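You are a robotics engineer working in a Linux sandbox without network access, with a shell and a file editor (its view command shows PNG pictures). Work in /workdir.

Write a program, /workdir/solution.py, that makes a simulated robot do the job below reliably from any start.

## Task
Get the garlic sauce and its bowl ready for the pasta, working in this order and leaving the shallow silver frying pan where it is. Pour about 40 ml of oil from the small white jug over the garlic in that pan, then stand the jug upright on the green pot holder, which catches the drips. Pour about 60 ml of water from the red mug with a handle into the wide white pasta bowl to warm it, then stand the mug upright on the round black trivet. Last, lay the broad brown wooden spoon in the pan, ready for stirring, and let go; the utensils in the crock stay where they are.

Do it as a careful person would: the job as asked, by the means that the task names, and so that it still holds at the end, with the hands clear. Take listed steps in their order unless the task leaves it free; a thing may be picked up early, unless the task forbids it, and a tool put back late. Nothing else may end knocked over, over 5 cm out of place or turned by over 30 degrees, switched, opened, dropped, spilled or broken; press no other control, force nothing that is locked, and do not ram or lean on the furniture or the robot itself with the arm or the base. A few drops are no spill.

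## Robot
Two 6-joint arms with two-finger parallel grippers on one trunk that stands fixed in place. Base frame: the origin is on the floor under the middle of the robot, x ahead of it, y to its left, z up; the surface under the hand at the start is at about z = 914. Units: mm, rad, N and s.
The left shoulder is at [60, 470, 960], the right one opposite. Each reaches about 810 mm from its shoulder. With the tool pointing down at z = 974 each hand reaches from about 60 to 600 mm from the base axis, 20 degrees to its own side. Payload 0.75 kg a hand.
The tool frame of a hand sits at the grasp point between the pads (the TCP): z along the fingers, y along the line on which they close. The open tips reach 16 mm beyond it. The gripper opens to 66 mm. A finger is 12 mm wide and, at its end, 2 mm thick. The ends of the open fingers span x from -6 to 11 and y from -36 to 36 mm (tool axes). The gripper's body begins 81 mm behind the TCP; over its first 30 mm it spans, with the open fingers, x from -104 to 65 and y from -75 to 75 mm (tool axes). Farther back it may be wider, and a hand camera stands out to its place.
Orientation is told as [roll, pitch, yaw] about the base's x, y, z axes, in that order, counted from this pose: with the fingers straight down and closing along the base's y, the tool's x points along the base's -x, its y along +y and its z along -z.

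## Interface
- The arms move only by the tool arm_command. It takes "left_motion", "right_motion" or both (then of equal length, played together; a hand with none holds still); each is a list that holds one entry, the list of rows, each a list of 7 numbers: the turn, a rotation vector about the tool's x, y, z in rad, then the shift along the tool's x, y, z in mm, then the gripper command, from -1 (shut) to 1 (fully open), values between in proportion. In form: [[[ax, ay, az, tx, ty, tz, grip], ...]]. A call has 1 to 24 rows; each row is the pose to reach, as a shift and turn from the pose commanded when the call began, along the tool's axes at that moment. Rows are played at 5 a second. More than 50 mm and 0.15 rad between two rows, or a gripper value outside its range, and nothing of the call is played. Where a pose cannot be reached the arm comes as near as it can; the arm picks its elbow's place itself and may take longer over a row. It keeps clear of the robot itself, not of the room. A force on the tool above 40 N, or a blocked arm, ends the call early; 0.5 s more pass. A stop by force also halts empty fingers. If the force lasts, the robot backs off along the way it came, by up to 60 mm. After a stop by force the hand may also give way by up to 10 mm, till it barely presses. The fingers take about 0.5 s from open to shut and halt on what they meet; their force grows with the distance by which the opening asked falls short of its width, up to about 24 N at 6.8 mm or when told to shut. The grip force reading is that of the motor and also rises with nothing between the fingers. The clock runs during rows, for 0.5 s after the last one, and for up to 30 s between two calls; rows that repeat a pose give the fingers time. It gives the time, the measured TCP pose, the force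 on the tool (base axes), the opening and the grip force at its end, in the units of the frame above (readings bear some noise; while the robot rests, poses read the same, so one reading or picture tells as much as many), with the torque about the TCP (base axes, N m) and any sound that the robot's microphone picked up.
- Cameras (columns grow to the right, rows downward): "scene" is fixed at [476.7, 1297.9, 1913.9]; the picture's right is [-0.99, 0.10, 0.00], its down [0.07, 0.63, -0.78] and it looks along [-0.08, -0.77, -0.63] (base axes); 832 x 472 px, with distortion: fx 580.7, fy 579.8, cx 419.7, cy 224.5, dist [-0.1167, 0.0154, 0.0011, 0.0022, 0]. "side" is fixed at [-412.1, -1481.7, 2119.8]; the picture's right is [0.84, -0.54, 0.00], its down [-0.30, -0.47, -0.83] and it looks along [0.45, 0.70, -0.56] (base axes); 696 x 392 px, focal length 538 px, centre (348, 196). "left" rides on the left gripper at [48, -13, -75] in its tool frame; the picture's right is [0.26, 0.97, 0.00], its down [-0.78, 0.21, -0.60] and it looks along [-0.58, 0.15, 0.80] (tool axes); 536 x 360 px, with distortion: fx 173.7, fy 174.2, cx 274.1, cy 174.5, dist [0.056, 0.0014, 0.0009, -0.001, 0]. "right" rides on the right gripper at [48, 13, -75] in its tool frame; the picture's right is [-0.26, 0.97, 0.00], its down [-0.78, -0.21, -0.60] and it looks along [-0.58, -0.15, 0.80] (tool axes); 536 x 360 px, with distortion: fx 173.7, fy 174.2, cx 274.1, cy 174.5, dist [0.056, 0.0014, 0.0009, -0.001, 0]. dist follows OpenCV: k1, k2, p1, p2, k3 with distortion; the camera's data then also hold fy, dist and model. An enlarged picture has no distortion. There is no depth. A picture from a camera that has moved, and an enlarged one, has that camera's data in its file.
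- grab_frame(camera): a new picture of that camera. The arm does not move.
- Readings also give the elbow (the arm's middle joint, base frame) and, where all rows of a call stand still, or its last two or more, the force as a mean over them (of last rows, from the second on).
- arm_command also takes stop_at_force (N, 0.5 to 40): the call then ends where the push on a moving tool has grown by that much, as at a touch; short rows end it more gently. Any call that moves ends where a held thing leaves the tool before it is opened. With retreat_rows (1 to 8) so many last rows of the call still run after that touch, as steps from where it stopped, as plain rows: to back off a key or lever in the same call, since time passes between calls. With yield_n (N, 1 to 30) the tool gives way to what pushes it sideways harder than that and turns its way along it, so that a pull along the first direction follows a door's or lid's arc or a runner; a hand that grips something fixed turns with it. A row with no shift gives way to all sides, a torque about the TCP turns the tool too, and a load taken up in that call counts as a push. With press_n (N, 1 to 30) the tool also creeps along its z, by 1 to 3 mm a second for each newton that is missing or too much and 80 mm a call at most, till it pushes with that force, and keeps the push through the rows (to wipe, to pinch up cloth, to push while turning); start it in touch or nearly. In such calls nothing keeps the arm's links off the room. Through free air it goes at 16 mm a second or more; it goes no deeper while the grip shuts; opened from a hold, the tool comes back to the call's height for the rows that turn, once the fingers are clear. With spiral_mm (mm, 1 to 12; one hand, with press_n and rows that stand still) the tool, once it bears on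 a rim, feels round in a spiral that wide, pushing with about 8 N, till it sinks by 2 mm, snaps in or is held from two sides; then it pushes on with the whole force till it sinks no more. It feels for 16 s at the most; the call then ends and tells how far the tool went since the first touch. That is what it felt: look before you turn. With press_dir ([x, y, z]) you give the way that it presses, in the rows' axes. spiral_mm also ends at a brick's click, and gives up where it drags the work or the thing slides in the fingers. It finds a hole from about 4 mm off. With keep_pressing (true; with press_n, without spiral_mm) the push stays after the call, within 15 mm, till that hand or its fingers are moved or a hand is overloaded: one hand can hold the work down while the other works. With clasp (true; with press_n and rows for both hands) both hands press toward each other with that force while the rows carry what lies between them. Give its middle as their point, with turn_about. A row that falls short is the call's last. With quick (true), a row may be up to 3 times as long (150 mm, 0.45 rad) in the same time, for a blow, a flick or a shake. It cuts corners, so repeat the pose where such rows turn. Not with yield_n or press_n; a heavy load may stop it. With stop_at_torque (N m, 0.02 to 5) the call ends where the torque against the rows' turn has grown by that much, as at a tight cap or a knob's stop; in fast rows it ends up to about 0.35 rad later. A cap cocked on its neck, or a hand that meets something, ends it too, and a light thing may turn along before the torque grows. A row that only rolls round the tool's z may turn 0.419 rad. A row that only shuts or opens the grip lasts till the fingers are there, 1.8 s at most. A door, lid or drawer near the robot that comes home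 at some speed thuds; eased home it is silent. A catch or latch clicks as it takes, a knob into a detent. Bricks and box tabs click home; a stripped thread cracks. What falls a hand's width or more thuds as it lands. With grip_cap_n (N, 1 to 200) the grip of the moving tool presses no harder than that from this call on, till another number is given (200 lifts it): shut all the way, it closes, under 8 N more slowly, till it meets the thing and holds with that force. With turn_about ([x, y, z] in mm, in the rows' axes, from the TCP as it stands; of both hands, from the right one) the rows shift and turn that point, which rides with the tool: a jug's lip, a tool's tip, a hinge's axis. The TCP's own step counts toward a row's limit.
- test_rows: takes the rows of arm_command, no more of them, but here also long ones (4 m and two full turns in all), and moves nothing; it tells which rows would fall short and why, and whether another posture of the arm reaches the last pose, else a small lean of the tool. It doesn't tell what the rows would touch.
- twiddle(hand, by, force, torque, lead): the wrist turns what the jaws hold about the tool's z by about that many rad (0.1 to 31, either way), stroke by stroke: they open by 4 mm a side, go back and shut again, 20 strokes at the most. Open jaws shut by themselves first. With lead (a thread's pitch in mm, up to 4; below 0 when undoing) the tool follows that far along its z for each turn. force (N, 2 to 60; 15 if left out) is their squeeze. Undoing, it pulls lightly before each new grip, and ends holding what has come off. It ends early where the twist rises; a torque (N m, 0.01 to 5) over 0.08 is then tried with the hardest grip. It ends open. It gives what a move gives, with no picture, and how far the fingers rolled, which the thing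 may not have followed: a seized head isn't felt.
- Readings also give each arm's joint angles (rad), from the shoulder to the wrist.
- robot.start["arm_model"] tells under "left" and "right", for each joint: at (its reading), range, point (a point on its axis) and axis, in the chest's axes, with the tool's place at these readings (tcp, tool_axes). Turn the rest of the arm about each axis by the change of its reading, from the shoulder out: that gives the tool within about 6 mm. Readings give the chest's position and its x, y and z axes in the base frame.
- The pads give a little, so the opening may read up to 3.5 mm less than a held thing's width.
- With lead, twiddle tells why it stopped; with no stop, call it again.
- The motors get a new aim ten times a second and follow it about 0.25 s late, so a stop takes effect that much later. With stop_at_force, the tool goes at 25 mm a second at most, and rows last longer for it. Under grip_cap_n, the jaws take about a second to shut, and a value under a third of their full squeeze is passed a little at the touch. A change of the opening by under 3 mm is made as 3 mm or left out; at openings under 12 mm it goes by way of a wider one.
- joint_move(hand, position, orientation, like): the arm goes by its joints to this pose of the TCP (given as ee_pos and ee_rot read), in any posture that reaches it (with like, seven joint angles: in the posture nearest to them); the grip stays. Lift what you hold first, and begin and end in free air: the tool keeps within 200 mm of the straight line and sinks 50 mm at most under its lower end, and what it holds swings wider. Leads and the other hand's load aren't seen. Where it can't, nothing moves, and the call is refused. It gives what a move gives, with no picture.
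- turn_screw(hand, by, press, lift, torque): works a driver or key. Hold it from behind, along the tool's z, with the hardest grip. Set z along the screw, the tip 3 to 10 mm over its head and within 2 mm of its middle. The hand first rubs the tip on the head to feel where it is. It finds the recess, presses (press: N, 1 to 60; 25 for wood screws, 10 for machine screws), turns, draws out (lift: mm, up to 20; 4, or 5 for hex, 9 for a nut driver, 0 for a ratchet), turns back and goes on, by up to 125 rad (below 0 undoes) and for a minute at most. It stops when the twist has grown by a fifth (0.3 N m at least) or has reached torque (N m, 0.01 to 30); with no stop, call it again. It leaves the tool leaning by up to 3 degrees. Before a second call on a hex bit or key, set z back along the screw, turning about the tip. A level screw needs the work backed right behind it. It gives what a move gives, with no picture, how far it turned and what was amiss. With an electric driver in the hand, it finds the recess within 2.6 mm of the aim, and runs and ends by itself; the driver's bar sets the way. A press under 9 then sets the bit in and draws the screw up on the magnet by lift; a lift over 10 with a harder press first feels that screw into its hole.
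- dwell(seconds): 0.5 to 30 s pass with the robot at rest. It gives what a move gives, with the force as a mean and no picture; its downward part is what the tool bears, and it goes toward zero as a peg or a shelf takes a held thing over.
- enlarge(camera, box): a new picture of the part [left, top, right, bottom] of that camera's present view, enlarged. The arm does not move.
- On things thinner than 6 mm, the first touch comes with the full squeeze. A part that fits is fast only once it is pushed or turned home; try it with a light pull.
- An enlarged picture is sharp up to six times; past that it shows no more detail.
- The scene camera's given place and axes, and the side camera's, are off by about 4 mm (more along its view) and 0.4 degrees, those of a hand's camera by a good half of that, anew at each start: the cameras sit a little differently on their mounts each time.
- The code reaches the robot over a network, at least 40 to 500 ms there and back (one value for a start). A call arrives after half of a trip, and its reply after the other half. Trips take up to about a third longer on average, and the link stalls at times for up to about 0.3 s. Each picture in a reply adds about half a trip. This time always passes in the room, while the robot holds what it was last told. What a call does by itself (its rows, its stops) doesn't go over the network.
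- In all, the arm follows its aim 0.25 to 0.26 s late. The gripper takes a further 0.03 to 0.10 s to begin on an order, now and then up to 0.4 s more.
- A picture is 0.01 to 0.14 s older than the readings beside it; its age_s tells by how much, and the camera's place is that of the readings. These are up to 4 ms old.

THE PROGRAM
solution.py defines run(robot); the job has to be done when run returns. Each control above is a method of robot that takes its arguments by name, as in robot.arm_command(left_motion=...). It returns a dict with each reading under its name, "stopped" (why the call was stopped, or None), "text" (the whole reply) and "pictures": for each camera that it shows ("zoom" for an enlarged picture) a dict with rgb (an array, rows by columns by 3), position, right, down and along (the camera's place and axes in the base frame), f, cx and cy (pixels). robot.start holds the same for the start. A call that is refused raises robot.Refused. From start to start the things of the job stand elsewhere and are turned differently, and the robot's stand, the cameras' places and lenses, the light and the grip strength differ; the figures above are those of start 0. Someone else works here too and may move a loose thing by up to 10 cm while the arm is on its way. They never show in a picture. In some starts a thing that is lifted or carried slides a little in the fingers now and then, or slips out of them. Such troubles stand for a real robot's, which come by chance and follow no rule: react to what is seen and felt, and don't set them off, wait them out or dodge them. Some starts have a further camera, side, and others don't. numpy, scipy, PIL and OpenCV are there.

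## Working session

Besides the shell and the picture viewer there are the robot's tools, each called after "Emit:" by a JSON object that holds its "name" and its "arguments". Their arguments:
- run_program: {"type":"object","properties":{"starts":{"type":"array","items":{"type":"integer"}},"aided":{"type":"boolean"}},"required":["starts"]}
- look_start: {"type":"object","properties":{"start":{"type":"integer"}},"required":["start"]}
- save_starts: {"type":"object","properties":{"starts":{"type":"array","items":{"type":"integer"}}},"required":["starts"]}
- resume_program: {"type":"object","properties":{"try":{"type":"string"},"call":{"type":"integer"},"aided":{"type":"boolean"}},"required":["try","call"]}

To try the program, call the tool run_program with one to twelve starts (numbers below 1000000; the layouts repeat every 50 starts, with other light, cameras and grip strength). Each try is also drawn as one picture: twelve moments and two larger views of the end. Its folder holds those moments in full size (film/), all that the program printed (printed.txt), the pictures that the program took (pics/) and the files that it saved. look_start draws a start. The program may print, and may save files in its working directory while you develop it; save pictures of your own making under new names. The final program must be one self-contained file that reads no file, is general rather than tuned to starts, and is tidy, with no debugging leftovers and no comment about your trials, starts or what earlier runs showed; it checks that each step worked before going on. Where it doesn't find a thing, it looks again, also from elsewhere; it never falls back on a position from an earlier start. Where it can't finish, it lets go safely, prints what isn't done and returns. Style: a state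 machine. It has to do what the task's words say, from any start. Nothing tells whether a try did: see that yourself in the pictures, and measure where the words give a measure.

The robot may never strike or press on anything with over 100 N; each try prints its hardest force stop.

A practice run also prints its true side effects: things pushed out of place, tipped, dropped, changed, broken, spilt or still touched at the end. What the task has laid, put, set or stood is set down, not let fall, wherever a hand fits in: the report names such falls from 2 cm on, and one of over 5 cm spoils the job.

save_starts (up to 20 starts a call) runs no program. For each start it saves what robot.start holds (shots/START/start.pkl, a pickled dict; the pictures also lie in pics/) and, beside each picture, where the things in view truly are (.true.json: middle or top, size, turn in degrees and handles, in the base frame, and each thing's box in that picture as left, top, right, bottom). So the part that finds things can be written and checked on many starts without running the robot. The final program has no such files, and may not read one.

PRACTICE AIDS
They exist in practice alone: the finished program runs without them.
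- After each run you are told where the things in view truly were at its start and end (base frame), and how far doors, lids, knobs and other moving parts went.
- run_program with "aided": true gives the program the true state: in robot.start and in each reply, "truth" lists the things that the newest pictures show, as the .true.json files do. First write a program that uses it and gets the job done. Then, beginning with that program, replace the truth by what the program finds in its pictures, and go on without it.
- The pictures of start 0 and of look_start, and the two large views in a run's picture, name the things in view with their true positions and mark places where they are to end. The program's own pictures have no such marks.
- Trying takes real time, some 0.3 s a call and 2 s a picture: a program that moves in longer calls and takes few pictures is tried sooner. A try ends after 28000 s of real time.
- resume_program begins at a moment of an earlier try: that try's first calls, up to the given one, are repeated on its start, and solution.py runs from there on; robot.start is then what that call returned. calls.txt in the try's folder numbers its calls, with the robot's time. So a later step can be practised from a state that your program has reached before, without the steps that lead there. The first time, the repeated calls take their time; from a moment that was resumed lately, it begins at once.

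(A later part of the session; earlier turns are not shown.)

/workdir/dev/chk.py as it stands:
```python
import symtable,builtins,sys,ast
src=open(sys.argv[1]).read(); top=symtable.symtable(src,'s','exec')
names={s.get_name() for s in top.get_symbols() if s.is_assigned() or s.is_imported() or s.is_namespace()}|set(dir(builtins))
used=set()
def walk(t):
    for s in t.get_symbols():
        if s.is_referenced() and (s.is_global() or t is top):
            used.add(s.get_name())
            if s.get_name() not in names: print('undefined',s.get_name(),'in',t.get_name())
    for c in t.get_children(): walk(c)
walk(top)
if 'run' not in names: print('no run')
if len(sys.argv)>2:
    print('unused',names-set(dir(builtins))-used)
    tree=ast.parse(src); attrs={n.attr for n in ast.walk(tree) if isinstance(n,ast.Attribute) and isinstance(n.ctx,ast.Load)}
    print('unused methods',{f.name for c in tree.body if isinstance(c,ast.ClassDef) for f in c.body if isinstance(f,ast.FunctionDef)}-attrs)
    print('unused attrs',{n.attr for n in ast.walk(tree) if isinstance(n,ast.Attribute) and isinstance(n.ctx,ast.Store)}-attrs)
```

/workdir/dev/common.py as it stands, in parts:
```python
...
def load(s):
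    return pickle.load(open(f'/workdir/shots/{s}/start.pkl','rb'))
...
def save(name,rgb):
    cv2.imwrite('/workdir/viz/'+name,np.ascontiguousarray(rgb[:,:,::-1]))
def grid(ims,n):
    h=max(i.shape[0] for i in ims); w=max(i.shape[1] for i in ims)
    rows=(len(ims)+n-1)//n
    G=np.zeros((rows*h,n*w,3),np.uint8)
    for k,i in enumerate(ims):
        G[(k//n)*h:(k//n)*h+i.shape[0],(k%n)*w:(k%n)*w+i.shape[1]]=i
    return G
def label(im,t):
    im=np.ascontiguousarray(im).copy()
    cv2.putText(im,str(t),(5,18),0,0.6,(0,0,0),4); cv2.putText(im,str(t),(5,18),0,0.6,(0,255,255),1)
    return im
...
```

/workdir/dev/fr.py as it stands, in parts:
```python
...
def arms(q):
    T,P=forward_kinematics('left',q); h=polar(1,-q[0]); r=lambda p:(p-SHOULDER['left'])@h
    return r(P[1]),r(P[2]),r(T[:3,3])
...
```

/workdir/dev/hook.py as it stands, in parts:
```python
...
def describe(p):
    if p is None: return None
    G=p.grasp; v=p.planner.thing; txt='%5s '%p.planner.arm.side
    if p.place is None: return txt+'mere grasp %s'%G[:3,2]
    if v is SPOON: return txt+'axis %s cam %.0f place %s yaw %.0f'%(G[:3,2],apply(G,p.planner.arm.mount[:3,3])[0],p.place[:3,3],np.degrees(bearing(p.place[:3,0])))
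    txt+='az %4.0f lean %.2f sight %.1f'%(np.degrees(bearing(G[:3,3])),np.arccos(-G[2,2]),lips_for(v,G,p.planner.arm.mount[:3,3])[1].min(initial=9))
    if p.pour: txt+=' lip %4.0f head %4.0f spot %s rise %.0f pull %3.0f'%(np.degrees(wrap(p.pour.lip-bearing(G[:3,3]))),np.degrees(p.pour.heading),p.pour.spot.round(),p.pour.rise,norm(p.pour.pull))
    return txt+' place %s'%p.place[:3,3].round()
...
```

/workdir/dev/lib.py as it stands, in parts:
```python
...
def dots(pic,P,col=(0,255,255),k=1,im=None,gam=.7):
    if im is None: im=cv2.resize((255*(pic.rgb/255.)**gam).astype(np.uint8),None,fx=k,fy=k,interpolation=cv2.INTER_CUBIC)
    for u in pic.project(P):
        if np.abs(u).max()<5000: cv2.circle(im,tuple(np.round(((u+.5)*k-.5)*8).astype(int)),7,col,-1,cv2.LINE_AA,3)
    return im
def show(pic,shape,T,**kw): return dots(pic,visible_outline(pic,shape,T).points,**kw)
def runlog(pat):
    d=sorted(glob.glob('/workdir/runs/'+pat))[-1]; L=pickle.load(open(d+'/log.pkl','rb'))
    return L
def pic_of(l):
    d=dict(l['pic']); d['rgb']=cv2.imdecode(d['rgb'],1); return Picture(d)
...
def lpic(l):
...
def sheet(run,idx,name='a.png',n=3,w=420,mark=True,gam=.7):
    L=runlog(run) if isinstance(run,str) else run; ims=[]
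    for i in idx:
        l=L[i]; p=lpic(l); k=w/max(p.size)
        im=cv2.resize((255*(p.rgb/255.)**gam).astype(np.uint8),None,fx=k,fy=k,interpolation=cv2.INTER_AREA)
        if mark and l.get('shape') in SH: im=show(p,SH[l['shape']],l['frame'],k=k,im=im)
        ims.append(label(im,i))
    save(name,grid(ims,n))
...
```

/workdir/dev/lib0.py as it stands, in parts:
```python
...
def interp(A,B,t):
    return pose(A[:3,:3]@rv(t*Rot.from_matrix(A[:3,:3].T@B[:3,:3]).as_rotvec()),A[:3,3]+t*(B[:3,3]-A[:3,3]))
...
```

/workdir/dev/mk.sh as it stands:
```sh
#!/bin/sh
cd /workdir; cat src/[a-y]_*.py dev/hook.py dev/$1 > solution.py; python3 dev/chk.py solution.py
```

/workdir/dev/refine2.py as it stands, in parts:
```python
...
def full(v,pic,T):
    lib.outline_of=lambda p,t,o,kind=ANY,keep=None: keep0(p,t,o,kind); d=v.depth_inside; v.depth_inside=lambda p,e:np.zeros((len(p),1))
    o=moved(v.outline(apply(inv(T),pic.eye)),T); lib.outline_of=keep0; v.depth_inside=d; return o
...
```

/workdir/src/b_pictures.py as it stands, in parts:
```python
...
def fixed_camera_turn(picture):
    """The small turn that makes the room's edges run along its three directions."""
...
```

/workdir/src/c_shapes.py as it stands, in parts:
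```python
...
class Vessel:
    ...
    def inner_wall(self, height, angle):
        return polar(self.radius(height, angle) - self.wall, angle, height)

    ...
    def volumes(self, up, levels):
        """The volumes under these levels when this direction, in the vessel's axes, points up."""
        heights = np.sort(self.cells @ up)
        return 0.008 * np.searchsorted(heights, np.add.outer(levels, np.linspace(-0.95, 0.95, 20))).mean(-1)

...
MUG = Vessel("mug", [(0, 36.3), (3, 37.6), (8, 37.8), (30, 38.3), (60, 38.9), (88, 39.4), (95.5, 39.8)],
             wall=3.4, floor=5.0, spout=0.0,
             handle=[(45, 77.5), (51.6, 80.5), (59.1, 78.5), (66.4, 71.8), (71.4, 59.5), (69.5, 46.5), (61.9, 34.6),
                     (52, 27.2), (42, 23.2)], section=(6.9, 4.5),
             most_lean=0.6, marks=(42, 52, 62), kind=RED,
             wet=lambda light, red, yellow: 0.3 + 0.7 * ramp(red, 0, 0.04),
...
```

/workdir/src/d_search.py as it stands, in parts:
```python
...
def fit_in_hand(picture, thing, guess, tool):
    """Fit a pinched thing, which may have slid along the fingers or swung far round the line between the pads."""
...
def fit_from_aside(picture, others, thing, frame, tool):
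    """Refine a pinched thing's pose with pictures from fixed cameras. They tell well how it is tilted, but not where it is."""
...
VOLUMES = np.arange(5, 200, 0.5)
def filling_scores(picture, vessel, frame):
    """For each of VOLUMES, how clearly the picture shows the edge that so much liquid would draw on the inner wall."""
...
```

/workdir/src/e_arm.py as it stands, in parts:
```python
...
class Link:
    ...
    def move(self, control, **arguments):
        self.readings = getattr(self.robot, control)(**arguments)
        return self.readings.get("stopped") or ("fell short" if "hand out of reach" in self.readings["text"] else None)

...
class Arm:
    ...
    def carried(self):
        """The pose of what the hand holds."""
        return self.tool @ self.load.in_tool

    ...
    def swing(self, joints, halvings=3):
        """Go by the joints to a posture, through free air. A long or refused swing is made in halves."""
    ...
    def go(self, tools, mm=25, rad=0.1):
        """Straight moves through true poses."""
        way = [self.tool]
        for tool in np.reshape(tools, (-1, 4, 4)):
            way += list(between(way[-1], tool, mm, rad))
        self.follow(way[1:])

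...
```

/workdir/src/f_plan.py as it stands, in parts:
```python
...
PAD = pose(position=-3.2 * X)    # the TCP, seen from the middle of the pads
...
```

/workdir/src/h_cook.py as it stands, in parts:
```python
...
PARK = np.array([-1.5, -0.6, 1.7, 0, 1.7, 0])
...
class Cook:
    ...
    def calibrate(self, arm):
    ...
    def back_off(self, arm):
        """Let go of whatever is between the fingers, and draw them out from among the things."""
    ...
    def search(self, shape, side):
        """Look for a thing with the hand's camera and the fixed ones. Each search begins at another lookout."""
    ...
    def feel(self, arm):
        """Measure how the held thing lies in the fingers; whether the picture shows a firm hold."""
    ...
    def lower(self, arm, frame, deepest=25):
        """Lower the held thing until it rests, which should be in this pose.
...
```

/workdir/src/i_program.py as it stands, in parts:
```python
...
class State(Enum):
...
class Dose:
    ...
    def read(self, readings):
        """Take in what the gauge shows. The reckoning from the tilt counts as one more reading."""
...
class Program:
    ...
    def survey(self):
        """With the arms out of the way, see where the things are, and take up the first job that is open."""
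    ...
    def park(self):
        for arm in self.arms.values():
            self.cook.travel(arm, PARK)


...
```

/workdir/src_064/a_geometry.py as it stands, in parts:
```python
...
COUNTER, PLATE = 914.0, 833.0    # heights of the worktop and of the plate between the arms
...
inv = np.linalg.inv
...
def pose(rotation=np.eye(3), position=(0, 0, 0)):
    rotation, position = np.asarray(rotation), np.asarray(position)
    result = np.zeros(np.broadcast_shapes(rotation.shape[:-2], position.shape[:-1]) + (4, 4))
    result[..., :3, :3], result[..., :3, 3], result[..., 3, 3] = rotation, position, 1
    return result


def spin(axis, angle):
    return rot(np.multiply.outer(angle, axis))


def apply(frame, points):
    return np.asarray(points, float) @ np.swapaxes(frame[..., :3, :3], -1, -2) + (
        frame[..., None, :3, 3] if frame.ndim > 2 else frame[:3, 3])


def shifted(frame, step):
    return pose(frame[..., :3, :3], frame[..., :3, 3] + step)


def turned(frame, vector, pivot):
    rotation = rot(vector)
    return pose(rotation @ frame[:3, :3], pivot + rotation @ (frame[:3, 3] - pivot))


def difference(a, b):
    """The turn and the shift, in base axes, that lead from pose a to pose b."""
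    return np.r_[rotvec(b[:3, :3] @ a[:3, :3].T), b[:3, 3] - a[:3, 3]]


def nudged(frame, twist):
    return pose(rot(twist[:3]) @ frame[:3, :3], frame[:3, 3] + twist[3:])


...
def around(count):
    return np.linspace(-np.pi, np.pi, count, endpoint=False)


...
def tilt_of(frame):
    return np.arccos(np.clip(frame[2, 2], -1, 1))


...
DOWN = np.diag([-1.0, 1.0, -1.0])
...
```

```bash
cd /workdir/dev; cat hook.py none.py e16.py
```

```text
# ---- development hook
import pickle as _pk, time as _time
np.set_printoptions(precision=2,suppress=True,linewidth=170)
LOG=[]; STATE={'tag':'','truth':None,'arms':{}}
_pic0=Link.picture; _move0=Link.move
def _pic(self,camera,box=None):
    reply = self.robot.grab_frame(camera=camera) if box is None else self.robot.enlarge(camera=camera, box=box)
    d=dict(reply["pictures"][camera if box is None else "zoom"]); p=Picture(d)
    d['rgb']=(cv2.imencode('.jpg',d['rgb'],[1,95]) if box and camera in ('scene','side') else cv2.imencode('.png',d['rgb']))[1]
    LOG.append(dict(tag=STATE['tag'],camera=camera,zoom=box is not None,pic=d,truth=reply.get('truth'),read={k:v for k,v in self.readings.items() if k not in('pictures','truth','text')},errors={s:a.errors.copy() for s,a in STATE['arms'].items()},mount={s:a.mount for s,a in STATE['arms'].items()}))
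    p.index=len(LOG)-1
    return p
Link.picture=_pic
_init0=Arm.__init__
def _init(self,link,side): _init0(self,link,side); STATE['arms'][side]=self
Arm.__init__=_init
def dump(): _pk.dump(LOG,open('log.pkl','wb'))
def truth_of(link): 
    return {t['name']:t for t in link.robot.dwell(seconds=.5)['truth']}
def axis_of(t,off):
    a=np.radians(t['yaw']); return pose(spin(Z,a),[*(np.array(t['centre'][:2])-off*np.array([np.cos(a),np.sin(a)])),t['foot_top_z'][0]])

NOTES=[]
_NF=open('notes.txt','w',buffering=1)
def note(*a,picture=None,shape=None,frame=None,**kw):
    print('%3d %4.0f'%(len(MOVES),_time.process_time()),*[np.round(x,3) if isinstance(x,float) else x for x in a],'' if picture is None else '#%d'%picture.index,file=_NF)
    if picture is not None: LOG[picture.index].update(pose=picture.pose.copy(),shape=getattr(shape,'name',None),frame=frame,note=a[0],**kw)
MOVES=[]
def _move(self,control,**arguments):
    r=_move0(self,control,**arguments)
    MOVES.append(dict(control=control,args=arguments,tag=STATE['tag'],npic=len(LOG),read={k:v for k,v in self.readings.items() if k not in('pictures','truth','text')},truth=self.readings.get('truth'),load={s:a.load and (a.load[0].name,a.load[1]) for s,a in STATE['arms'].items()},before={s:a.command for s,a in STATE['arms'].items()}))
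    return r
Link.move=_move
def dump(): note('RSS',__import__('resource').getrusage(0).ru_maxrss//1024); _pk.dump(LOG,open('log.pkl','wb')); _pk.dump(MOVES,open('moves.pkl','wb'))
def describe(p):
    if p is None: return None
    G=p.grasp; v=p.planner.thing; txt='%5s '%p.planner.arm.side
    if p.place is None: return txt+'mere grasp %s'%G[:3,2]
    if v is SPOON: return txt+'axis %s cam %.0f place %s yaw %.0f'%(G[:3,2],apply(G,p.planner.arm.mount[:3,3])[0],p.place[:3,3],np.degrees(bearing(p.place[:3,0])))
    txt+='az %4.0f lean %.2f sight %.1f'%(np.degrees(bearing(G[:3,3])),np.arccos(-G[2,2]),lips_for(v,G,p.planner.arm.mount[:3,3])[1].min(initial=9))
    if p.pour: txt+=' lip %4.0f head %4.0f spot %s rise %.0f pull %3.0f'%(np.degrees(wrap(p.pour.lip-bearing(G[:3,3]))),np.degrees(p.pour.heading),p.pour.spot.round(),p.pour.rise,norm(p.pour.pull))
    return txt+' place %s'%p.place[:3,3].round()
run2=run
def run(robot):
    try: run2(robot)
    except Exception:
        import traceback; traceback.print_exc(limit=-2,file=__import__('sys').stdout)
    dump()

def run2(robot):
    p=Program(robot); p.jobs=p.jobs[2:]; p.job=p.jobs[0]; p.run()
```

```bash
cd /workdir/dev; cat > e27.py <<'E'

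DEPTHS=[(35,23.5,18)]
def rim_pinch(vessel, azimuth, lean, flip):
    depth, radius = np.interp(abs(lean), (0, 0.75, 0.9), DEPTHS[0]), vessel.profile(vessel.height - 10) - vessel.wall / 2 - 1
    sunk = depth - 16 * np.cos(lean) - 6 * abs(np.sin(lean))
    tool = pose(spin(X, lean) @ spin(Z, np.pi / 2) @ DOWN @ spin(Z, np.pi * flip), [radius, 0, vessel.height - sunk]) @ PAD
    slant = (vessel.profile(vessel.height) - vessel.profile(vessel.height - depth - 5)) / depth
    return pose(spin(Z, azimuth)) @ turned(tool, min(1.5 * slant, 0) * Y, apply(tool, 7 * Z))
def run2(robot):
    y=[t for t in robot.start['truth'] if t['name']=='pasta bowl'][0]['centre'][1]
    deep=round(y) in (632,600)
    if deep: DEPTHS[0]=(48,30,20)
    print('depths',DEPTHS)
    p=Program(robot); p.cook.arms['right'].swing(PARK); p.cook.calibrate(p.arms['left']); p.calibrated={'left','right'}
    p.survey()
    for job in p.jobs[:2]:
        p.job,p.leg=job,None; state=State.PLAN; place=None
        for _ in range(12):
            if state is State.TAKE: place=p.places[job.thing]
            state=getattr(p,state.name.lower())()
            if p.arm.load: break
        arm=p.arm; print(job.thing.name,describe(p.leg)[:28])
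        arm.go(shifted(arm.tool,-25*Z),mm=5); out=[]
        try:
            for cap in (24,14,10,7,5.5,4.5,3.5,2.5,1.5):
                p.cook.link.move('arm_command',left_motion=[[[0,0,0,0,0,0,-1]]*8],grip_cap_n=cap); p.cook.feel(arm)
                z=apply(inv(arm.load.in_tool),16*Z)[2]
                out.append('%g:%.0f/%.1f/%.1f'%(cap,job.thing.height-z,np.degrees(tilt_of(arm.carried)),arm.gap))
                if arm.carried[2,3]<COUNTER+6: break
        except Trouble as e: out.append(str(e)[:40])
        print('  cap:depth/tilt/gap',*out)
        p.cook.link.move('arm_command',left_motion=[[[0,0,0,0,0,0,-1]]*4],grip_cap_n=200)
        with suppress(Trouble): p.cook.lower(arm,place)
        p.cook.back_off(arm); p.park()
E
cd ..; dev/mk.sh e27.py
```

```text
(no output)
```

Emit:
{"name": "run_program", "arguments": {"starts": [7,46,5,9], "aided": true}}

```text
start 7: the program ran to its end; ended at 185 s after 130 calls; force stops 1, the hardest at 40 N; side effects: none; picture: runs/066_start7/film.png
truly, at the start (base frame, mm): milk jug middle [395.0, 169.0, 964.0], turned -6.0 degrees; frying pan middle [429.0, -192.0, 978.0], turned -118.0 degrees; pot holder middle [380.0, 323.0, 920.0], turned -92.0 degrees; mug middle [574.0, 176.0, 961.0], turned -169.0 degrees; pasta bowl middle [442.0, 632.0, 936.0], turned -82.0 degrees; trivet middle [610.0, 330.0, 923.0], turned -90.0 degrees; wooden spoon middle [588.0, -494.0, 943.0], turned -90.0 degrees; burner grate middle [472.0, -538.0, 922.0], turned -90.0 degrees; front right burner knob middle [303.0, -519.0, 838.0], turned to 0.0 degrees (shut 0.0, open 165.0); back right burner knob middle [303.0, -619.0, 838.0], turned to 0.0 degrees (shut 0.0, open 165.0); oven knob middle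 [303.0, -317.0, 838.0], turned to 0.0 degrees (shut 0.0, open 265.0); stock pot lid middle [699.0, -538.0, 1094.0], turned 0.0 degrees; back left burner knob middle [303.0, -15.0, 838.0], turned to 0.0 degrees (shut 0.0, open 165.0); stock pot middle [699.0, -538.0, 1003.0], turned 0.0 degrees
truly, at the end (base frame, mm): milk jug middle [395.0, 170.0, 964.0], turned -6.0 degrees; frying pan middle [429.0, -192.0, 978.0], turned -118.0 degrees; pot holder middle [380.0, 325.0, 920.0], turned -93.0 degrees; mug middle [582.0, 163.0, 961.0], turned -159.0 degrees; pasta bowl middle [442.0, 632.0, 936.0], turned -82.0 degrees; trivet middle [610.0, 330.0, 923.0], turned -90.0 degrees; wooden spoon middle [588.0, -494.0, 943.0], turned -90.0 degrees
truly, parts that move: front right burner knob turns from 0 (shut) to 165 (open) degrees: 0 at the start, 0 to 0 on the way, 0 at the end; back right burner knob turns from 0 (shut) to 165 (open) degrees: 0 at the start, 0 to 0 on the way, 0 at the end; oven knob turns from 0 (shut) to 265 (open) degrees: 0 at the start, 0 to 0 on the way, 0 at the end; back left burner knob turns from 0 (shut) to 165 (open) degrees: 0 at the start, 0 to 0 on the way, 0 at the end; front left burner knob turns from 0 (shut) to 165 (open) degrees: 0 at the start, 0 to 0 on the way, 0 at the end; top drawer slides from 0 (shut) to 575 (open) mm: 0 at the start, 0 to 0 on the way, 0 at the end
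depths [(48, 30, 20)]
jug  left az   67 lean 0.33 sigh
  cap:depth/tilt/gap 24:28/4.9/5.3 14:28/4.9/5.5 10:28/4.8/5.5
mug  left az -101 lean 0.45 sigh
  cap:depth/tilt/gap 24:37/12.1/6.0 14:37/13.9/6.1 10:37/14.8/6.2 7:37/15.0/6.2 5.5:36/15.1/6.2 4.5:36/16.1/6.8 3.5:36/16.8/7.3 2.5:36/16.9/7.7 1.5:36/16.9/7.8

start 46: the program ran to its end; ended at 53 s after 33 calls; force stops 0; side effects: milk jug is still touched; picture: runs/066_start46/film.png
truly, at the start (base frame, mm): milk jug middle [407.0, 204.0, 964.0], turned -180.0 degrees; frying pan middle [429.0, -142.0, 978.0], turned -118.0 degrees; pot holder middle [410.0, 380.0, 920.0], turned -90.0 degrees; mug middle [592.0, 221.0, 961.0], turned -1.0 degrees; pasta bowl middle [440.0, 600.0, 936.0], turned -90.0 degrees; trivet middle [610.0, 380.0, 923.0], turned -90.0 degrees; wooden spoon middle [588.0, -444.0, 943.0], turned -90.0 degrees; burner grate middle [472.0, -488.0, 922.0], turned -90.0 degrees; front right burner knob middle [303.0, -469.0, 838.0], turned to 0.0 degrees (shut 0.0, open 165.0); back right burner knob middle [303.0, -569.0, 838.0], turned to 0.0 degrees (shut 0.0, open 165.0); oven knob middle [303.0, -267.0, 838.0], turned to 0.0 degrees (shut 0.0, open 265.0); back left burner knob middle [303.0, 35.0, 838.0], turned to 0.0 degrees (shut 0.0, open 165.0); stock pot lid middle [699.0, -488.0, 1094.0], turned 0.0 degrees; burner grate middle [472.0, -50.0, 922.0], turned -90.0 degrees; stock pot middle [699.0, -488.0, 1003.0], turned 0.0 degrees; front left burner knob middle [303.0, -65.0, 838.0], turned to 0.0 degrees (shut 0.0, open 165.0)
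truly, at the end (base frame, mm): milk jug middle [403.0, 201.0, 965.0], turned -180.0 degrees; frying pan middle [429.0, -142.0, 978.0], turned -118.0 degrees; pot holder middle [410.0, 380.0, 920.0], turned -90.0 degrees; mug middle [592.0, 221.0, 961.0], turned -1.0 degrees; pasta bowl middle [440.0, 600.0, 936.0], turned -90.0 degrees; trivet middle [610.0, 380.0, 923.0], turned -90.0 degrees; wooden spoon middle [588.0, -444.0, 943.0], turned -90.0 degrees; back left burner knob middle [303.0, 35.0, 838.0], turned to 0.0 degrees (shut 0.0, open 165.0); burner grate middle [472.0, -50.0, 922.0], turned -90.0 degrees; garlic dish middle [720.0, 200.0, 937.0], turned -90.0 degrees; front left burner knob middle [303.0, -65.0, 838.0], turned to 0.0 degrees (shut 0.0, open 165.0); salt shaker middle [770.0, 325.0, 958.0], turned -90.0 degrees; cast iron griddle middle [699.0, 2.0, 1027.0], turned 120.0 degrees; burner grate middle [696.0, -50.0, 922.0], turned 90.0 degrees; pepper mill middle [820.0, 200.0, 1004.0], turned -90.0 degrees; fettuccine nest middle [753.0, 475.0, 937.0], turned 10.0 degrees
truly, parts that move: front right burner knob turns from 0 (shut) to 165 (open) degrees: 0 at the start, 0 to 0 on the way, 0 at the end; back right burner knob turns from 0 (shut) to 165 (open) degrees: 0 at the start, 0 to 0 on the way, 0 at the end; oven knob turns from 0 (shut) to 265 (open) degrees: 0 at the start, 0 to 0 on the way, 0 at the end; back left burner knob turns from 0 (shut) to 165 (open) degrees: 0 at the start, 0 to 0 on the way, 0 at the end; front left burner knob turns from 0 (shut) to 165 (open) degrees: 0 at the start, 0 to 0 on the way, 0 at the end
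depths [(48, 30, 20)]
Traceback (most recent call last):
  File "solution.py", line 1655, in take
    seen = self.look_at(arm, thing, 4)
  File "solution.py", line 1631, in look_at
    raise Trouble(f"the {thing.name} is not where it was")
<run_path>.Trouble: the jug is not where it was

start 5: the program ran to its end; ended at 208 s after 164 calls; force stops 0; side effects: none; picture: runs/066_start5/film.png
truly, at the start (base frame, mm): milk jug middle [404.0, 170.0, 964.0], turned 160.0 degrees; frying pan middle [429.0, -192.0, 978.0], turned -118.0 degrees; pot holder middle [410.0, 330.0, 920.0], turned -90.0 degrees; mug middle [530.0, 152.0, 961.0], turned -90.0 degrees; pasta bowl middle [416.0, 565.0, 936.0], turned 1.0 degrees; trivet middle [610.0, 330.0, 923.0], turned -90.0 degrees; wooden spoon middle [588.0, -494.0, 943.0], turned -90.0 degrees; burner grate middle [472.0, -538.0, 922.0], turned -90.0 degrees; front right burner knob middle [303.0, -519.0, 838.0], turned to 0.0 degrees (shut 0.0, open 165.0); back right burner knob middle [303.0, -619.0, 838.0], turned to 0.0 degrees (shut 0.0, open 165.0); oven knob middle [303.0, -317.0, 838.0], turned to 0.0 degrees (shut 0.0, open 265.0); back left burner knob middle [303.0, -15.0, 838.0], turned to 0.0 degrees (shut 0.0, open 165.0); stock pot lid middle [699.0, -538.0, 1094.0], turned 0.0 degrees; burner grate middle [472.0, -100.0, 922.0], turned -90.0 degrees; stock pot middle [699.0, -538.0, 1003.0], turned 0.0 degrees
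truly, at the end (base frame, mm): milk jug middle [415.0, 173.0, 964.0], turned 159.0 degrees; frying pan middle [429.0, -192.0, 978.0], turned -118.0 degrees; pot holder middle [410.0, 330.0, 920.0], turned -90.0 degrees; mug middle [522.0, 146.0, 961.0], turned -90.0 degrees; pasta bowl middle [416.0, 565.0, 936.0], turned 1.0 degrees; trivet middle [610.0, 330.0, 923.0], turned -90.0 degrees; wooden spoon middle [588.0, -494.0, 943.0], turned -90.0 degrees; back right burner knob middle [303.0, -619.0, 838.0], turned to 0.0 degrees (shut 0.0, open 165.0)
truly, parts that move: front right burner knob turns from 0 (shut) to 165 (open) degrees: 0 at the start, 0 to 0 on the way, 0 at the end; back right burner knob turns from 0 (shut) to 165 (open) degrees: 0 at the start, 0 to 0 on the way, 0 at the end; oven knob turns from 0 (shut) to 265 (open) degrees: 0 at the start, 0 to 0 on the way, 0 at the end; back left burner knob turns from 0 (shut) to 165 (open) degrees: 0 at the start, 0 to 0 on the way, 0 at the end; front left burner knob turns from 0 (shut) to 165 (open) degrees: 0 at the start, 0 to 0 on the way, 0 at the end; top drawer slides from 0 (shut) to 575 (open) mm: 0 at the start, 0 to 0 on the way, 0 at the end
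depths [(35, 23.5, 18)]
jug  left az   38 lean 0.17 sigh
  cap:depth/tilt/gap 24:32/2.0/4.8 14:32/2.1/4.8 10:32/2.0/5.0 7:32/2.0/5.0 5.5:32/2.0/5.0 4.5:32/2.0/5.0 3.5:31/6.7/6.7 2.5:31/7.0/6.7 1.5:32/7.0/6.7
mug  left az  124 lean 0.60 sigh
  cap:depth/tilt/gap 24:23/7.4/6.2 14:23/7.5/6.4 10:24/8.2/6.7 7:23/10.1/7.3 5.5:23/11.7/7.6 4.5:23/14.4/8.4 3.5:23/14.5/8.4 2.5:23/14.9/8.7 1.5:23/15.2/8.7

start 9: the program ran to its end; ended at 176 s after 152 calls; force stops 0; side effects: none; picture: runs/066_start9/film.png
truly, at the start (base frame, mm): milk jug middle [353.0, 206.0, 964.0], turned -22.0 degrees; frying pan middle [379.0, -142.0, 978.0], turned -118.0 degrees; pot holder middle [360.0, 380.0, 920.0], turned -90.0 degrees; mug middle [554.0, 222.0, 961.0], turned -3.0 degrees; pasta bowl middle [367.0, 651.0, 936.0], turned 163.0 degrees; trivet middle [560.0, 380.0, 923.0], turned -90.0 degrees; wooden spoon middle [538.0, -444.0, 943.0], turned -90.0 degrees; burner grate middle [422.0, -488.0, 922.0], turned -90.0 degrees; front right burner knob middle [253.0, -469.0, 838.0], turned to 0.0 degrees (shut 0.0, open 165.0); back right burner knob middle [253.0, -569.0, 838.0], turned to 0.0 degrees (shut 0.0, open 165.0); stock pot lid middle [649.0, -488.0, 1094.0], turned 0.0 degrees; oven knob middle [253.0, -267.0, 838.0], turned to 0.0 degrees (shut 0.0, open 265.0); stock pot middle [649.0, -488.0, 1003.0], turned 0.0 degrees; burner grate middle [646.0, -488.0, 922.0], turned 90.0 degrees; back left burner knob middle [253.0, 35.0, 838.0], turned to 0.0 degrees (shut 0.0, open 165.0); spoon rest middle [661.0, -298.0, 930.0], turned -1.0 degrees
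truly, at the end (base frame, mm): milk jug middle [349.0, 199.0, 964.0], turned -14.0 degrees; frying pan middle [379.0, -142.0, 978.0], turned -118.0 degrees; pot holder middle [360.0, 380.0, 920.0], turned -90.0 degrees; mug middle [555.0, 220.0, 961.0], turned -3.0 degrees; pasta bowl middle [367.0, 651.0, 936.0], turned 163.0 degrees; trivet middle [560.0, 380.0, 923.0], turned -90.0 degrees; wooden spoon middle [538.0, -444.0, 943.0], turned -90.0 degrees; back right burner knob middle [253.0, -569.0, 838.0], turned to 0.0 degrees (shut 0.0, open 165.0); front right burner knob middle [253.0, -469.0, 838.0], turned to 0.0 degrees (shut 0.0, open 165.0)
truly, parts that move: front right burner knob turns from 0 (shut) to 165 (open) degrees: 0 at the start, 0 to 0 on the way, 0 at the end; back right burner knob turns from 0 (shut) to 165 (open) degrees: 0 at the start, 0 to 0 on the way, 0 at the end; oven knob turns from 0 (shut) to 265 (open) degrees: 0 at the start, 0 to 0 on the way, 0 at the end; back left burner knob turns from 0 (shut) to 165 (open) degrees: 0 at the start, 0 to 0 on the way, 0 at the end; top drawer slides from 0 (shut) to 575 (open) mm: 0 at the start, 0 to 0 on the way, 0 at the end; front left burner knob turns from 0 (shut) to 165 (open) degrees: 0 at the start, 0 to 0 on the way, 0 at the end
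depths [(35, 23.5, 18)]
jug  left az   51 lean 0.31 sigh
  cap:depth/tilt/gap 24:31/5.4/4.9 14:31/5.3/5.3 10:30/5.3/5.3 7:31/5.3/5.3 5.5:33/5.4/5.3 4.5:31/5.4/5.3 3.5:31/5.4/5.3 2.5:33/4.6/6.1 1.5:27/9.7/7.2
mug  left az  110 lean 0.30 sigh
  cap:depth/tilt/gap 24:28/2.2/6.5 14:28/2.6/6.5 10:28/7.2/6.8 7:28/8.5/7.2 5.5:27/10.6/8.0 4.5:27/10.7/8.4 3.5:27/10.7/8.4 2.5:23/12.6/8.7 1.5:21/5.4/6.5
```

```bash
cd /workdir; cp final_064.py solution.py
```

```text
(no output)
```

```bash
cd /workdir; python3 - <<'E'
import glob,re,numpy as np
n=0
for d in sorted(glob.glob('runs/05[2-9]*/notes.txt')+glob.glob('runs/06[0-3]*/notes.txt')):
    L=open(d).read().split('\n'); poured=set(); seq=[]; lastplan=None; plans=[]
    for l in L:
        m=re.search(r'STATE (\w+) (\w+)',l)
        if m:
            st,th=m.groups()
            if st=='PLAN': plans=[]
            if st=='POUR' and th not in poured: poured.add(th); seq.append(th[0].upper()+'!')
            if st=='PLACE' and th!='spoon':
                c=[p for p in plans if 'place' in p]
                if c:
                    def cost(p):
                        w=p.split(); return float(w[5])+3*(1-float(w[3]))
                    z=re.search(r'place \[([^\]]*)\]',min(c,key=cost)).group(1).split()[-1]
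                    seq.append(th[0]+z.rstrip('.'))
        elif ' plan ' in l: plans.append(l)
    early=any(s in('j926','m932') and (s[0].upper()+'!') in seq[i:] for i,s in enumerate(seq))
    n+=1
    if early: print(d[5:17],seq)
print(n)
E
sed -n '/^def next_leg/,$p' src/f_plan.py | head -24
```

```text
76
def next_leg(planners, start, goals, rests, pouring, held):
    """The first leg of the cheapest way to take the thing, pour from it if that is still to do, and leave it on a goal.

    A leg is all that one grasp does. Between legs the thing stands on one of the rests.
    `held` is the grasp with which the first planner's hand holds it already, if it does.
    """
    frames = np.concatenate([goals.frames, rests.frames])
    sets = [(planner, planner.arm.pinches(planner.thing)) for planner in planners if held is None or len(rests.frames)]
    if held is not None:
        sets.insert(0, (planners[0], Pinches(held[None], np.zeros(1), np.zeros(1))))
    owners = [planner for planner, pinches in sets for _ in pinches.costs]
    grasps, costs, sights = (np.concatenate(parts) for parts in zip(*(pinches for _, pinches in sets)))
    holds = np.vstack([planner.holds(pinches.grasps, np.concatenate([start[None], frames])) for planner, pinches in sets])
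    takes, holds = holds[:, 0] + costs if held is None else np.r_[0, costs[1:] + np.inf], holds[:, 1:]
    pause = np.r_[goals.costs + 9, rests.costs + 5]
    ends = np.r_[goals.costs, rests.costs + np.inf]
    ends = np.minimum(ends, pause + (holds + (costs + (holds + ends).min(1, initial=np.inf))[:, None]).min(0))
    finishes = (holds + ends).min(1, initial=np.inf)
    arrivals = (takes[:, None] + holds).min(0) + pause
    detours = (holds + arrivals).min(1, initial=np.inf) + costs if pouring else np.inf + costs
    bounds = np.minimum(takes, detours) + finishes
    sights = sights if pouring else 0 * costs
    least, best = np.inf, None
    for g in np.argsort(bounds + sights):
```

```bash
cd /workdir; python3 - <<'E'
import glob,re,numpy as np
from collections import Counter
C=Counter()
for d in sorted(glob.glob('runs/05[2-9]*/notes.txt')+glob.glob('runs/06[0-3]*/notes.txt')):
    L=open(d).read().split('\n'); poured=set(); seq=[]; plans=[]
    for l in L:
        m=re.search(r'STATE (\w+) (\w+)',l)
        if m:
            st,th=m.groups()
            if st=='PLAN': plans=[]
            if st=='POUR' and th not in poured: poured.add(th); seq.append(th[0].upper()+'!')
            if st=='PLACE' and th!='spoon':
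                c=[p for p in plans if 'place' in p]
                if c:
                    cost=lambda p:(lambda w:float(w[5])+3*(1-float(w[3])))(p.split())
                    seq.append(th[0]+re.search(r'place \[([^\]]*)\]',min(c,key=cost)).group(1).split()[-1].rstrip('.'))
        elif ' plan ' in l: plans.append(l)
    C[' '.join(seq)]+=1
for k,v in C.most_common(): print(v,k)
E
```

```text
34 J! j926 M! m932
16 
6 j833 J! j833 j926 M! m833 m932
5 j833 J! j833 j926 M! m932
2 j833 J!
1 J! j926 m914 M! m932
1 j833 J! j926 M! m932
1 J! j926 m914
1 J! j926
1 j914 J! j926 m833
1 j833 j833 J! j926 M! m932
1 j833 J! j833 j926 M! m833 m932 m932 m932
1 j833 J! j833 j926 M!
1 J!
1 j833 J! j833 j926 M! m833 m932 m833 m932
1 j833 J! j833 j926
1 j926
1 J! j926 M! m833 m932
```

```bash
cd /workdir; python3 - <<'E'
import glob,re,numpy as np
from collections import Counter
first=Counter(); later=Counter(); full={'jug':[],'mug':[]}
for d in sorted(glob.glob('runs/05[2-9]*/notes.txt')+glob.glob('runs/06[0-3]*/notes.txt')):
    seen=set()
    for l in open(d):
        m=re.search(r'STATE (\w+) (\w+)',l)
        if m: th=m.group(2)
        if ' DOSE ' in l:
            r=np.array(re.search(r'\[([^\]]*)\]',l).group(1).split(),float); k=int(np.isfinite(r).sum())
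            if th not in seen:
                first[th,k]+=1; seen.add(th)
                if k: full[th].append(np.nanmedian(r))
                if k<2: print(d[5:17],th,r)
            else: later[th,k]+=1
print(sorted(first.items())); print(sorted(later.items()))
for k,v in full.items(): print(k,np.percentile(v,[0,10,50,90,100]))
E
grep -n "#" solution.py | grep -v -- "-----" | cut -c1-170
```

```text
055_start101 mug [  nan   nan 111.5]
059_start132 mug [nan nan nan]
060_start121 mug [105.5   nan   nan]
060_start132 mug [nan nan nan]
[(('jug', 2), 1), (('jug', 3), 58), (('mug', 0), 2), (('mug', 1), 2), (('mug', 2), 2), (('mug', 3), 46)]
[(('jug', 2), 3), (('jug', 3), 112), (('mug', 0), 7), (('mug', 1), 2), (('mug', 2), 3), (('mug', 3), 103)]
jug [ 70.5  73.9  86.   98.1 113. ]
mug [ 84.    94.   109.75 121.5  147.  ]
19:COUNTER, PLATE = 914.0, 833.0    # heights of the worktop and of the plate between the arms
132:LONGEST_LEVER = 462    # beyond it the shoulder can hold a vessel, but not raise it
170:# Sections of a finger, with a margin: z, half its width, and the distances of its inner and outer face from the pad.
186:ANY, RED = 0, 1    # kinds of edge: any change of colour, or red on the inner side
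576:        self.skin = np.vstack([self.grown(-7), apply(hold, list(product([0], (-31, 31), (-8, 8))))])    # with the fingertips
855:    ERROR_SPREAD = np.r_[[0.05] * 6, [0.008] * 3, [3.0] * 3, [4.0] * 3]    # joints, tool turn, tool shift, base shift
909:    # learning the errors
957:    # pictures
977:    # motion
1076:# Balls (x, y, z, radius) that cover the hand, in tool axes. The first six are the fingers.
1081:SLIM_HAND = HAND_BALLS[6:] - [0, 0, 0, 8]    # for flat things, beside which the fingers have to go right down
1082:PAD = pose(position=-3.2 * X)    # the TCP, seen from the middle of the pads
1083:# A block is an upright slab with round ends: x0, y0, x1, y1, radius, bottom, top.
1084:# Always there are the worktop, the robot's plate and its camera pole.
1086:# What stands around the work, measured from the pan's middle: the pots on the back burners, their handles,
1087:# the free burner, the spoon rest, and the things along the wall.
1093:FRONT_EDGE = 187    # from the pan's middle to the worktop's edge
1240:        least_bend = (0.85 if pouring else 0.68) + 0.07 * self.care    # a straight elbow reads false forces
1302:                    if isinstance(self.thing, Vessel):    # at both ends it is bound to be near to what it rests on
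1530:# Postures, as joint angles: out of the way, five views that set all joints differently, and views over the worktop.
1535:LOW_LOOKOUT = np.array([-0.92, 2.32, 0, 0.78, 0])    # all joints but the waist
1548:        self.tipped = None    # the pour along whose path the held vessel is tilted, and how it lay in the hand at first
1550:    # with empty hands
1645:                may_touch = isinstance(thing, Utensil) and not height    # the tips may stand on what it lies on
1661:    # with a load
1847:    scale: float                # ml for each unit of the gauge
1848:    usual: float                # the filling to expect
1849:    clings: float               # what stays in the vessel beyond its capacity
1850:    full: np.ndarray = None     # the readings before the first round
1851:    capacity: float = None      # that which the last round went down to, if it ran to its end
1854:    checked: bool = True        # whether the gauge was read after the last round
1896:    placed: bool = False    # whether the thing was set down gently after it was last taken
1904:    PATIENCE = 10    # troubles and changes of plan, for each job
1905:    TIME = 2000      # seconds, after which the work is broken off
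1956:    # the states
2076:    # shared steps
```

```bash
cd /workdir/dev; export OMP_NUM_THREADS=1; sed -n '/STATE PLAN mug/,$p' ../runs/060_start132/notes.txt | grep -e plan -e gauge -e DOSE -e PEAK -e STATE | cut -c1-200 | head -40; sed -n '41,80p' lib.py
```

```text
 58   36 STATE PLAN mug 
 58   38 plan 1 0 2.609  left az   56 lean 0.45 sight 0.0 lip -180 head   84 spot [414. 629. 978.] rise 20 pull   0 place [608. 331. 932.] 
 58   38 STATE APPROACH mug 
 60   39 STATE TAKE mug 
 70   41 STATE PLAN mug 
 70   41 plan 1 0 1.468  left az   56 lean 0.46 sight 0.0 lip -180 head   96 spot [410. 629. 978.] rise 20 pull   0 place [608. 331. 932.] 
 70   41 STATE CARRY mug 
 73   42 STATE GAUGE mug 
 74   42 gauge 42 0.2 199.5 0.101 #110
 75   42 gauge 52 0.448 88.5 0.118 #114
 76   43 gauge 62 0.647 100.0 0.161 #118
 76   43 DOSE [nan nan nan] 0.0 12 
 76   43 STATE POUR mug 
 80   44 PEAK 72.223 72.275 0.655 
 80   44 STATE GAUGE mug 
 81   45 gauge 42 0.522 54.5 0.149 #131
 82   45 gauge 52 0.729 58.0 0.161 #135
 83   45 gauge 62 0.894 63.0 0.142 #139
 83   45 DOSE [nan nan nan] 50.239 12.0 
 83   45 STATE POUR mug 
 86   46 PEAK 74.52 74.653 0.617 
 86   46 STATE GAUGE mug 
 87   47 gauge 42 0.596 43.0 0.184 #152
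 88   47 gauge 52 0.815 49.5 0.173 #156
 89   47 gauge 62 0.98 50.5 0.141 #160
 89   47 DOSE [48.  49.5  nan] 62.5 10.118 
 90   47 STATE PLAN mug 
 90   47 plan 1 0 0.852  left az   57 lean 0.32 sight 0.0 place [608. 331. 932.] 
 90   47 STATE CARRY mug 
 92   48 STATE PLACE mug 
102   49 STATE SURVEY mug 
        if l['camera'] in SHOULDER:
            c=l['camera']; mount=l['mount'][c]; r=l['read']; rp=pose(Rotation.from_euler("xyz",r[c+'_ee_rot']).as_matrix()@DOWN,r[c+'_ee_pos'])
            tool=p.pose@inv(pic_of(l).pose)@rp; p.tool=tool
            p.hidden=lambda q: behind_fingers(apply(inv(tool),q),mount[:3,3],r[c+'_finger_gap'])
    return p
def sheet(run,idx,name='a.png',n=3,w=420,mark=True,gam=.7):
    L=runlog(run) if isinstance(run,str) else run; ims=[]
    for i in idx:
        l=L[i]; p=lpic(l); k=w/max(p.size)
        im=cv2.resize((255*(p.rgb/255.)**gam).astype(np.uint8),None,fx=k,fy=k,interpolation=cv2.INTER_AREA)
        if mark and l.get('shape') in SH: im=show(p,SH[l['shape']],l['frame'],k=k,im=im)
        ims.append(label(im,i))
    save(name,grid(ims,n))
exec('def describe'+open('/workdir/dev/hook.py').read().split('def describe')[1].split('run2=run')[0])
VERBOSE=[]
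def note(*a,**k):
    if VERBOSE: print(*a)
```

```bash
cd /workdir/dev; export OMP_NUM_THREADS=1; python3 - <<'E'
from lib import *
sheet('060_start132',[110,114,118,131,135,139,152,156,160],n=3,w=460,mark=False)
E
```

```text
(no output)
```

View /workdir/viz/a.png

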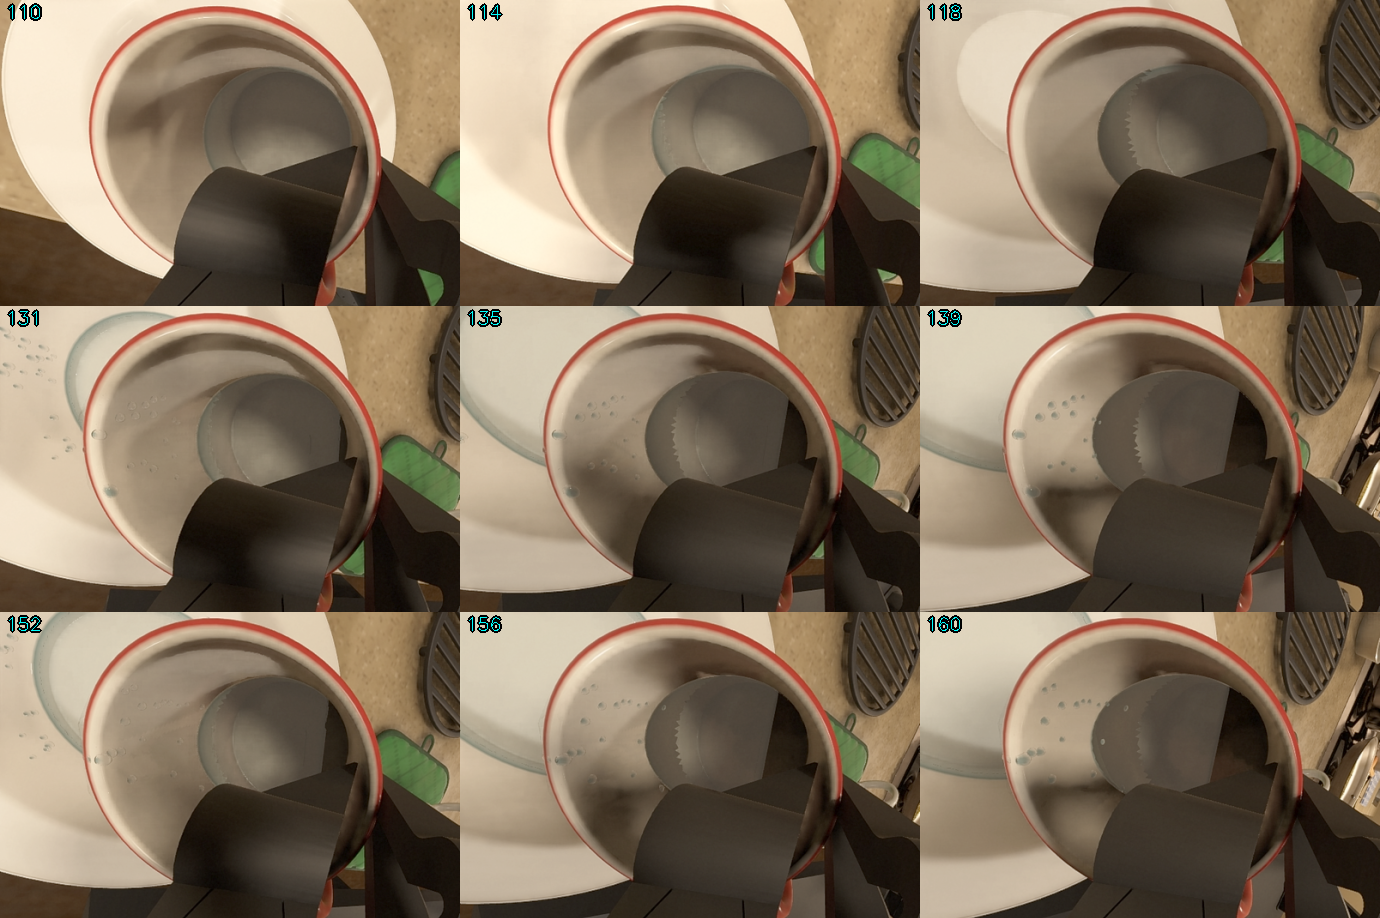

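```bash
cd /workdir/dev; export OMP_NUM_THREADS=1; cat > t109.py <<'E'
from lib import *
L=runlog('060_start132'); ims=[]
for i in (110,114,118,131,135,139,152,156,160):
    l=L[i]; print(i,[(L[k]['camera'],L[k].get('note')) for k in range(i-3,i+1)]) if i==110 else 0
    h=lpic(L[i-3]); g=lpic(l); old=l['frame']
    fit=fit_in_hand(h,MUG,old,h.tool)
    others=[pic_of(L[k]) for k in (i-2,i-1)]
    for o,k in zip(others,(i-2,i-1)):
        first=[x for x in L if x['camera']==L[k]['camera'] and not x['zoom']][0]
        if 'fixed' not in first: p=pic_of(first); first['fixed']=nudged(p.pose,np.r_[fixed_camera_turn(p),0,0,0])
        o.pose=first['fixed']
    new=fit_from_aside(h,others,MUG,fit.pose,h.tool)
    out=[]
    for F in (old,fit.pose,new):
        s=filling_scores(g,MUG,F); out.append('%.0f (%.2f) tilt %.1f'%(VOLUMES[s.argmax()],s.max(),np.degrees(tilt_of(F))))
    print(i,'support %.2f'%fit.support,out,difference(old,new)*[57,57,57,1,1,1])
    if i in (114,135,156):
        for F in (old,new):
            k=460/max(g.size); im=cv2.resize(g.rgb,None,fx=k,fy=k,interpolation=cv2.INTER_AREA); im=show(g,MUG,F,k=k,im=im)
            s=filling_scores(g,MUG,F); v=VOLUMES[s.argmax()]; up=F[2,:3]
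            wall=MUG.inner_wall(np.arange(7,90,.4)[:,None],around(120)); vol=MUG.volumes(up,(wall@up).ravel()).reshape(wall.shape[:2]); j=abs(vol-v).argmin(0); P=wall[j,np.arange(120)][abs(vol-v).min(0)<2]
            ims.append(label(dots(g,apply(F,P),(255,0,255),k=k,im=im),i))
save('a.png',grid(ims[0::2]+ims[1::2],3))
E
python3 t109.py
```

```text
110 [('left', 'in hand'), ('scene', 'fixed'), ('side', 'fixed'), ('left', 'gauge')]
110 support 0.48 ['191 (0.10) tilt 11.4', '200 (0.11) tilt 11.9', '102 (0.55) tilt 14.4'] [ 1.38 -8.59 -0.09 12.72  1.42  0.4 ]
114 support 0.52 ['90 (0.11) tilt 25.6', '96 (0.13) tilt 25.9', '104 (0.37) tilt 25.3'] [ 1.72 -5.54  1.91  9.03  1.64 -1.34]
118 support 0.53 ['100 (0.16) tilt 37.0', '101 (0.20) tilt 36.9', '101 (0.55) tilt 37.2'] [ 1.52 -6.78  4.15 11.89  2.05 -0.04]
131 support 0.58 ['54 (0.15) tilt 29.9', '60 (0.16) tilt 29.5', '65 (0.57) tilt 29.7'] [ 1.92 -6.25  2.5   9.94  2.55  0.16]
135 support 0.56 ['58 (0.16) tilt 41.8', '60 (0.19) tilt 41.0', '64 (0.59) tilt 41.2'] [ 1.61 -5.48  4.47 10.47  2.28 -0.06]
139 support 0.57 ['63 (0.14) tilt 51.2', '64 (0.16) tilt 50.6', '65 (0.54) tilt 50.6'] [ 1.59 -5.25  4.7  10.31  2.16 -0.12]
152 support 0.57 ['46 (0.18) tilt 34.1', '48 (0.21) tilt 34.1', '52 (0.55) tilt 34.0'] [ 1.45 -5.63  1.71  8.58  1.92  0.19]
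156 support 0.59 ['50 (0.18) tilt 46.7', '5 (0.26) tilt 46.5', '52 (0.58) tilt 46.4'] [ 1.11 -5.1   2.87  8.51  1.5   0.  ]
160 support 0.61 ['50 (0.14) tilt 56.1', '52 (0.16) tilt 55.8', '52 (0.53) tilt 55.9'] [ 0.86 -4.19  3.93  8.4   1.66  0.33]
```

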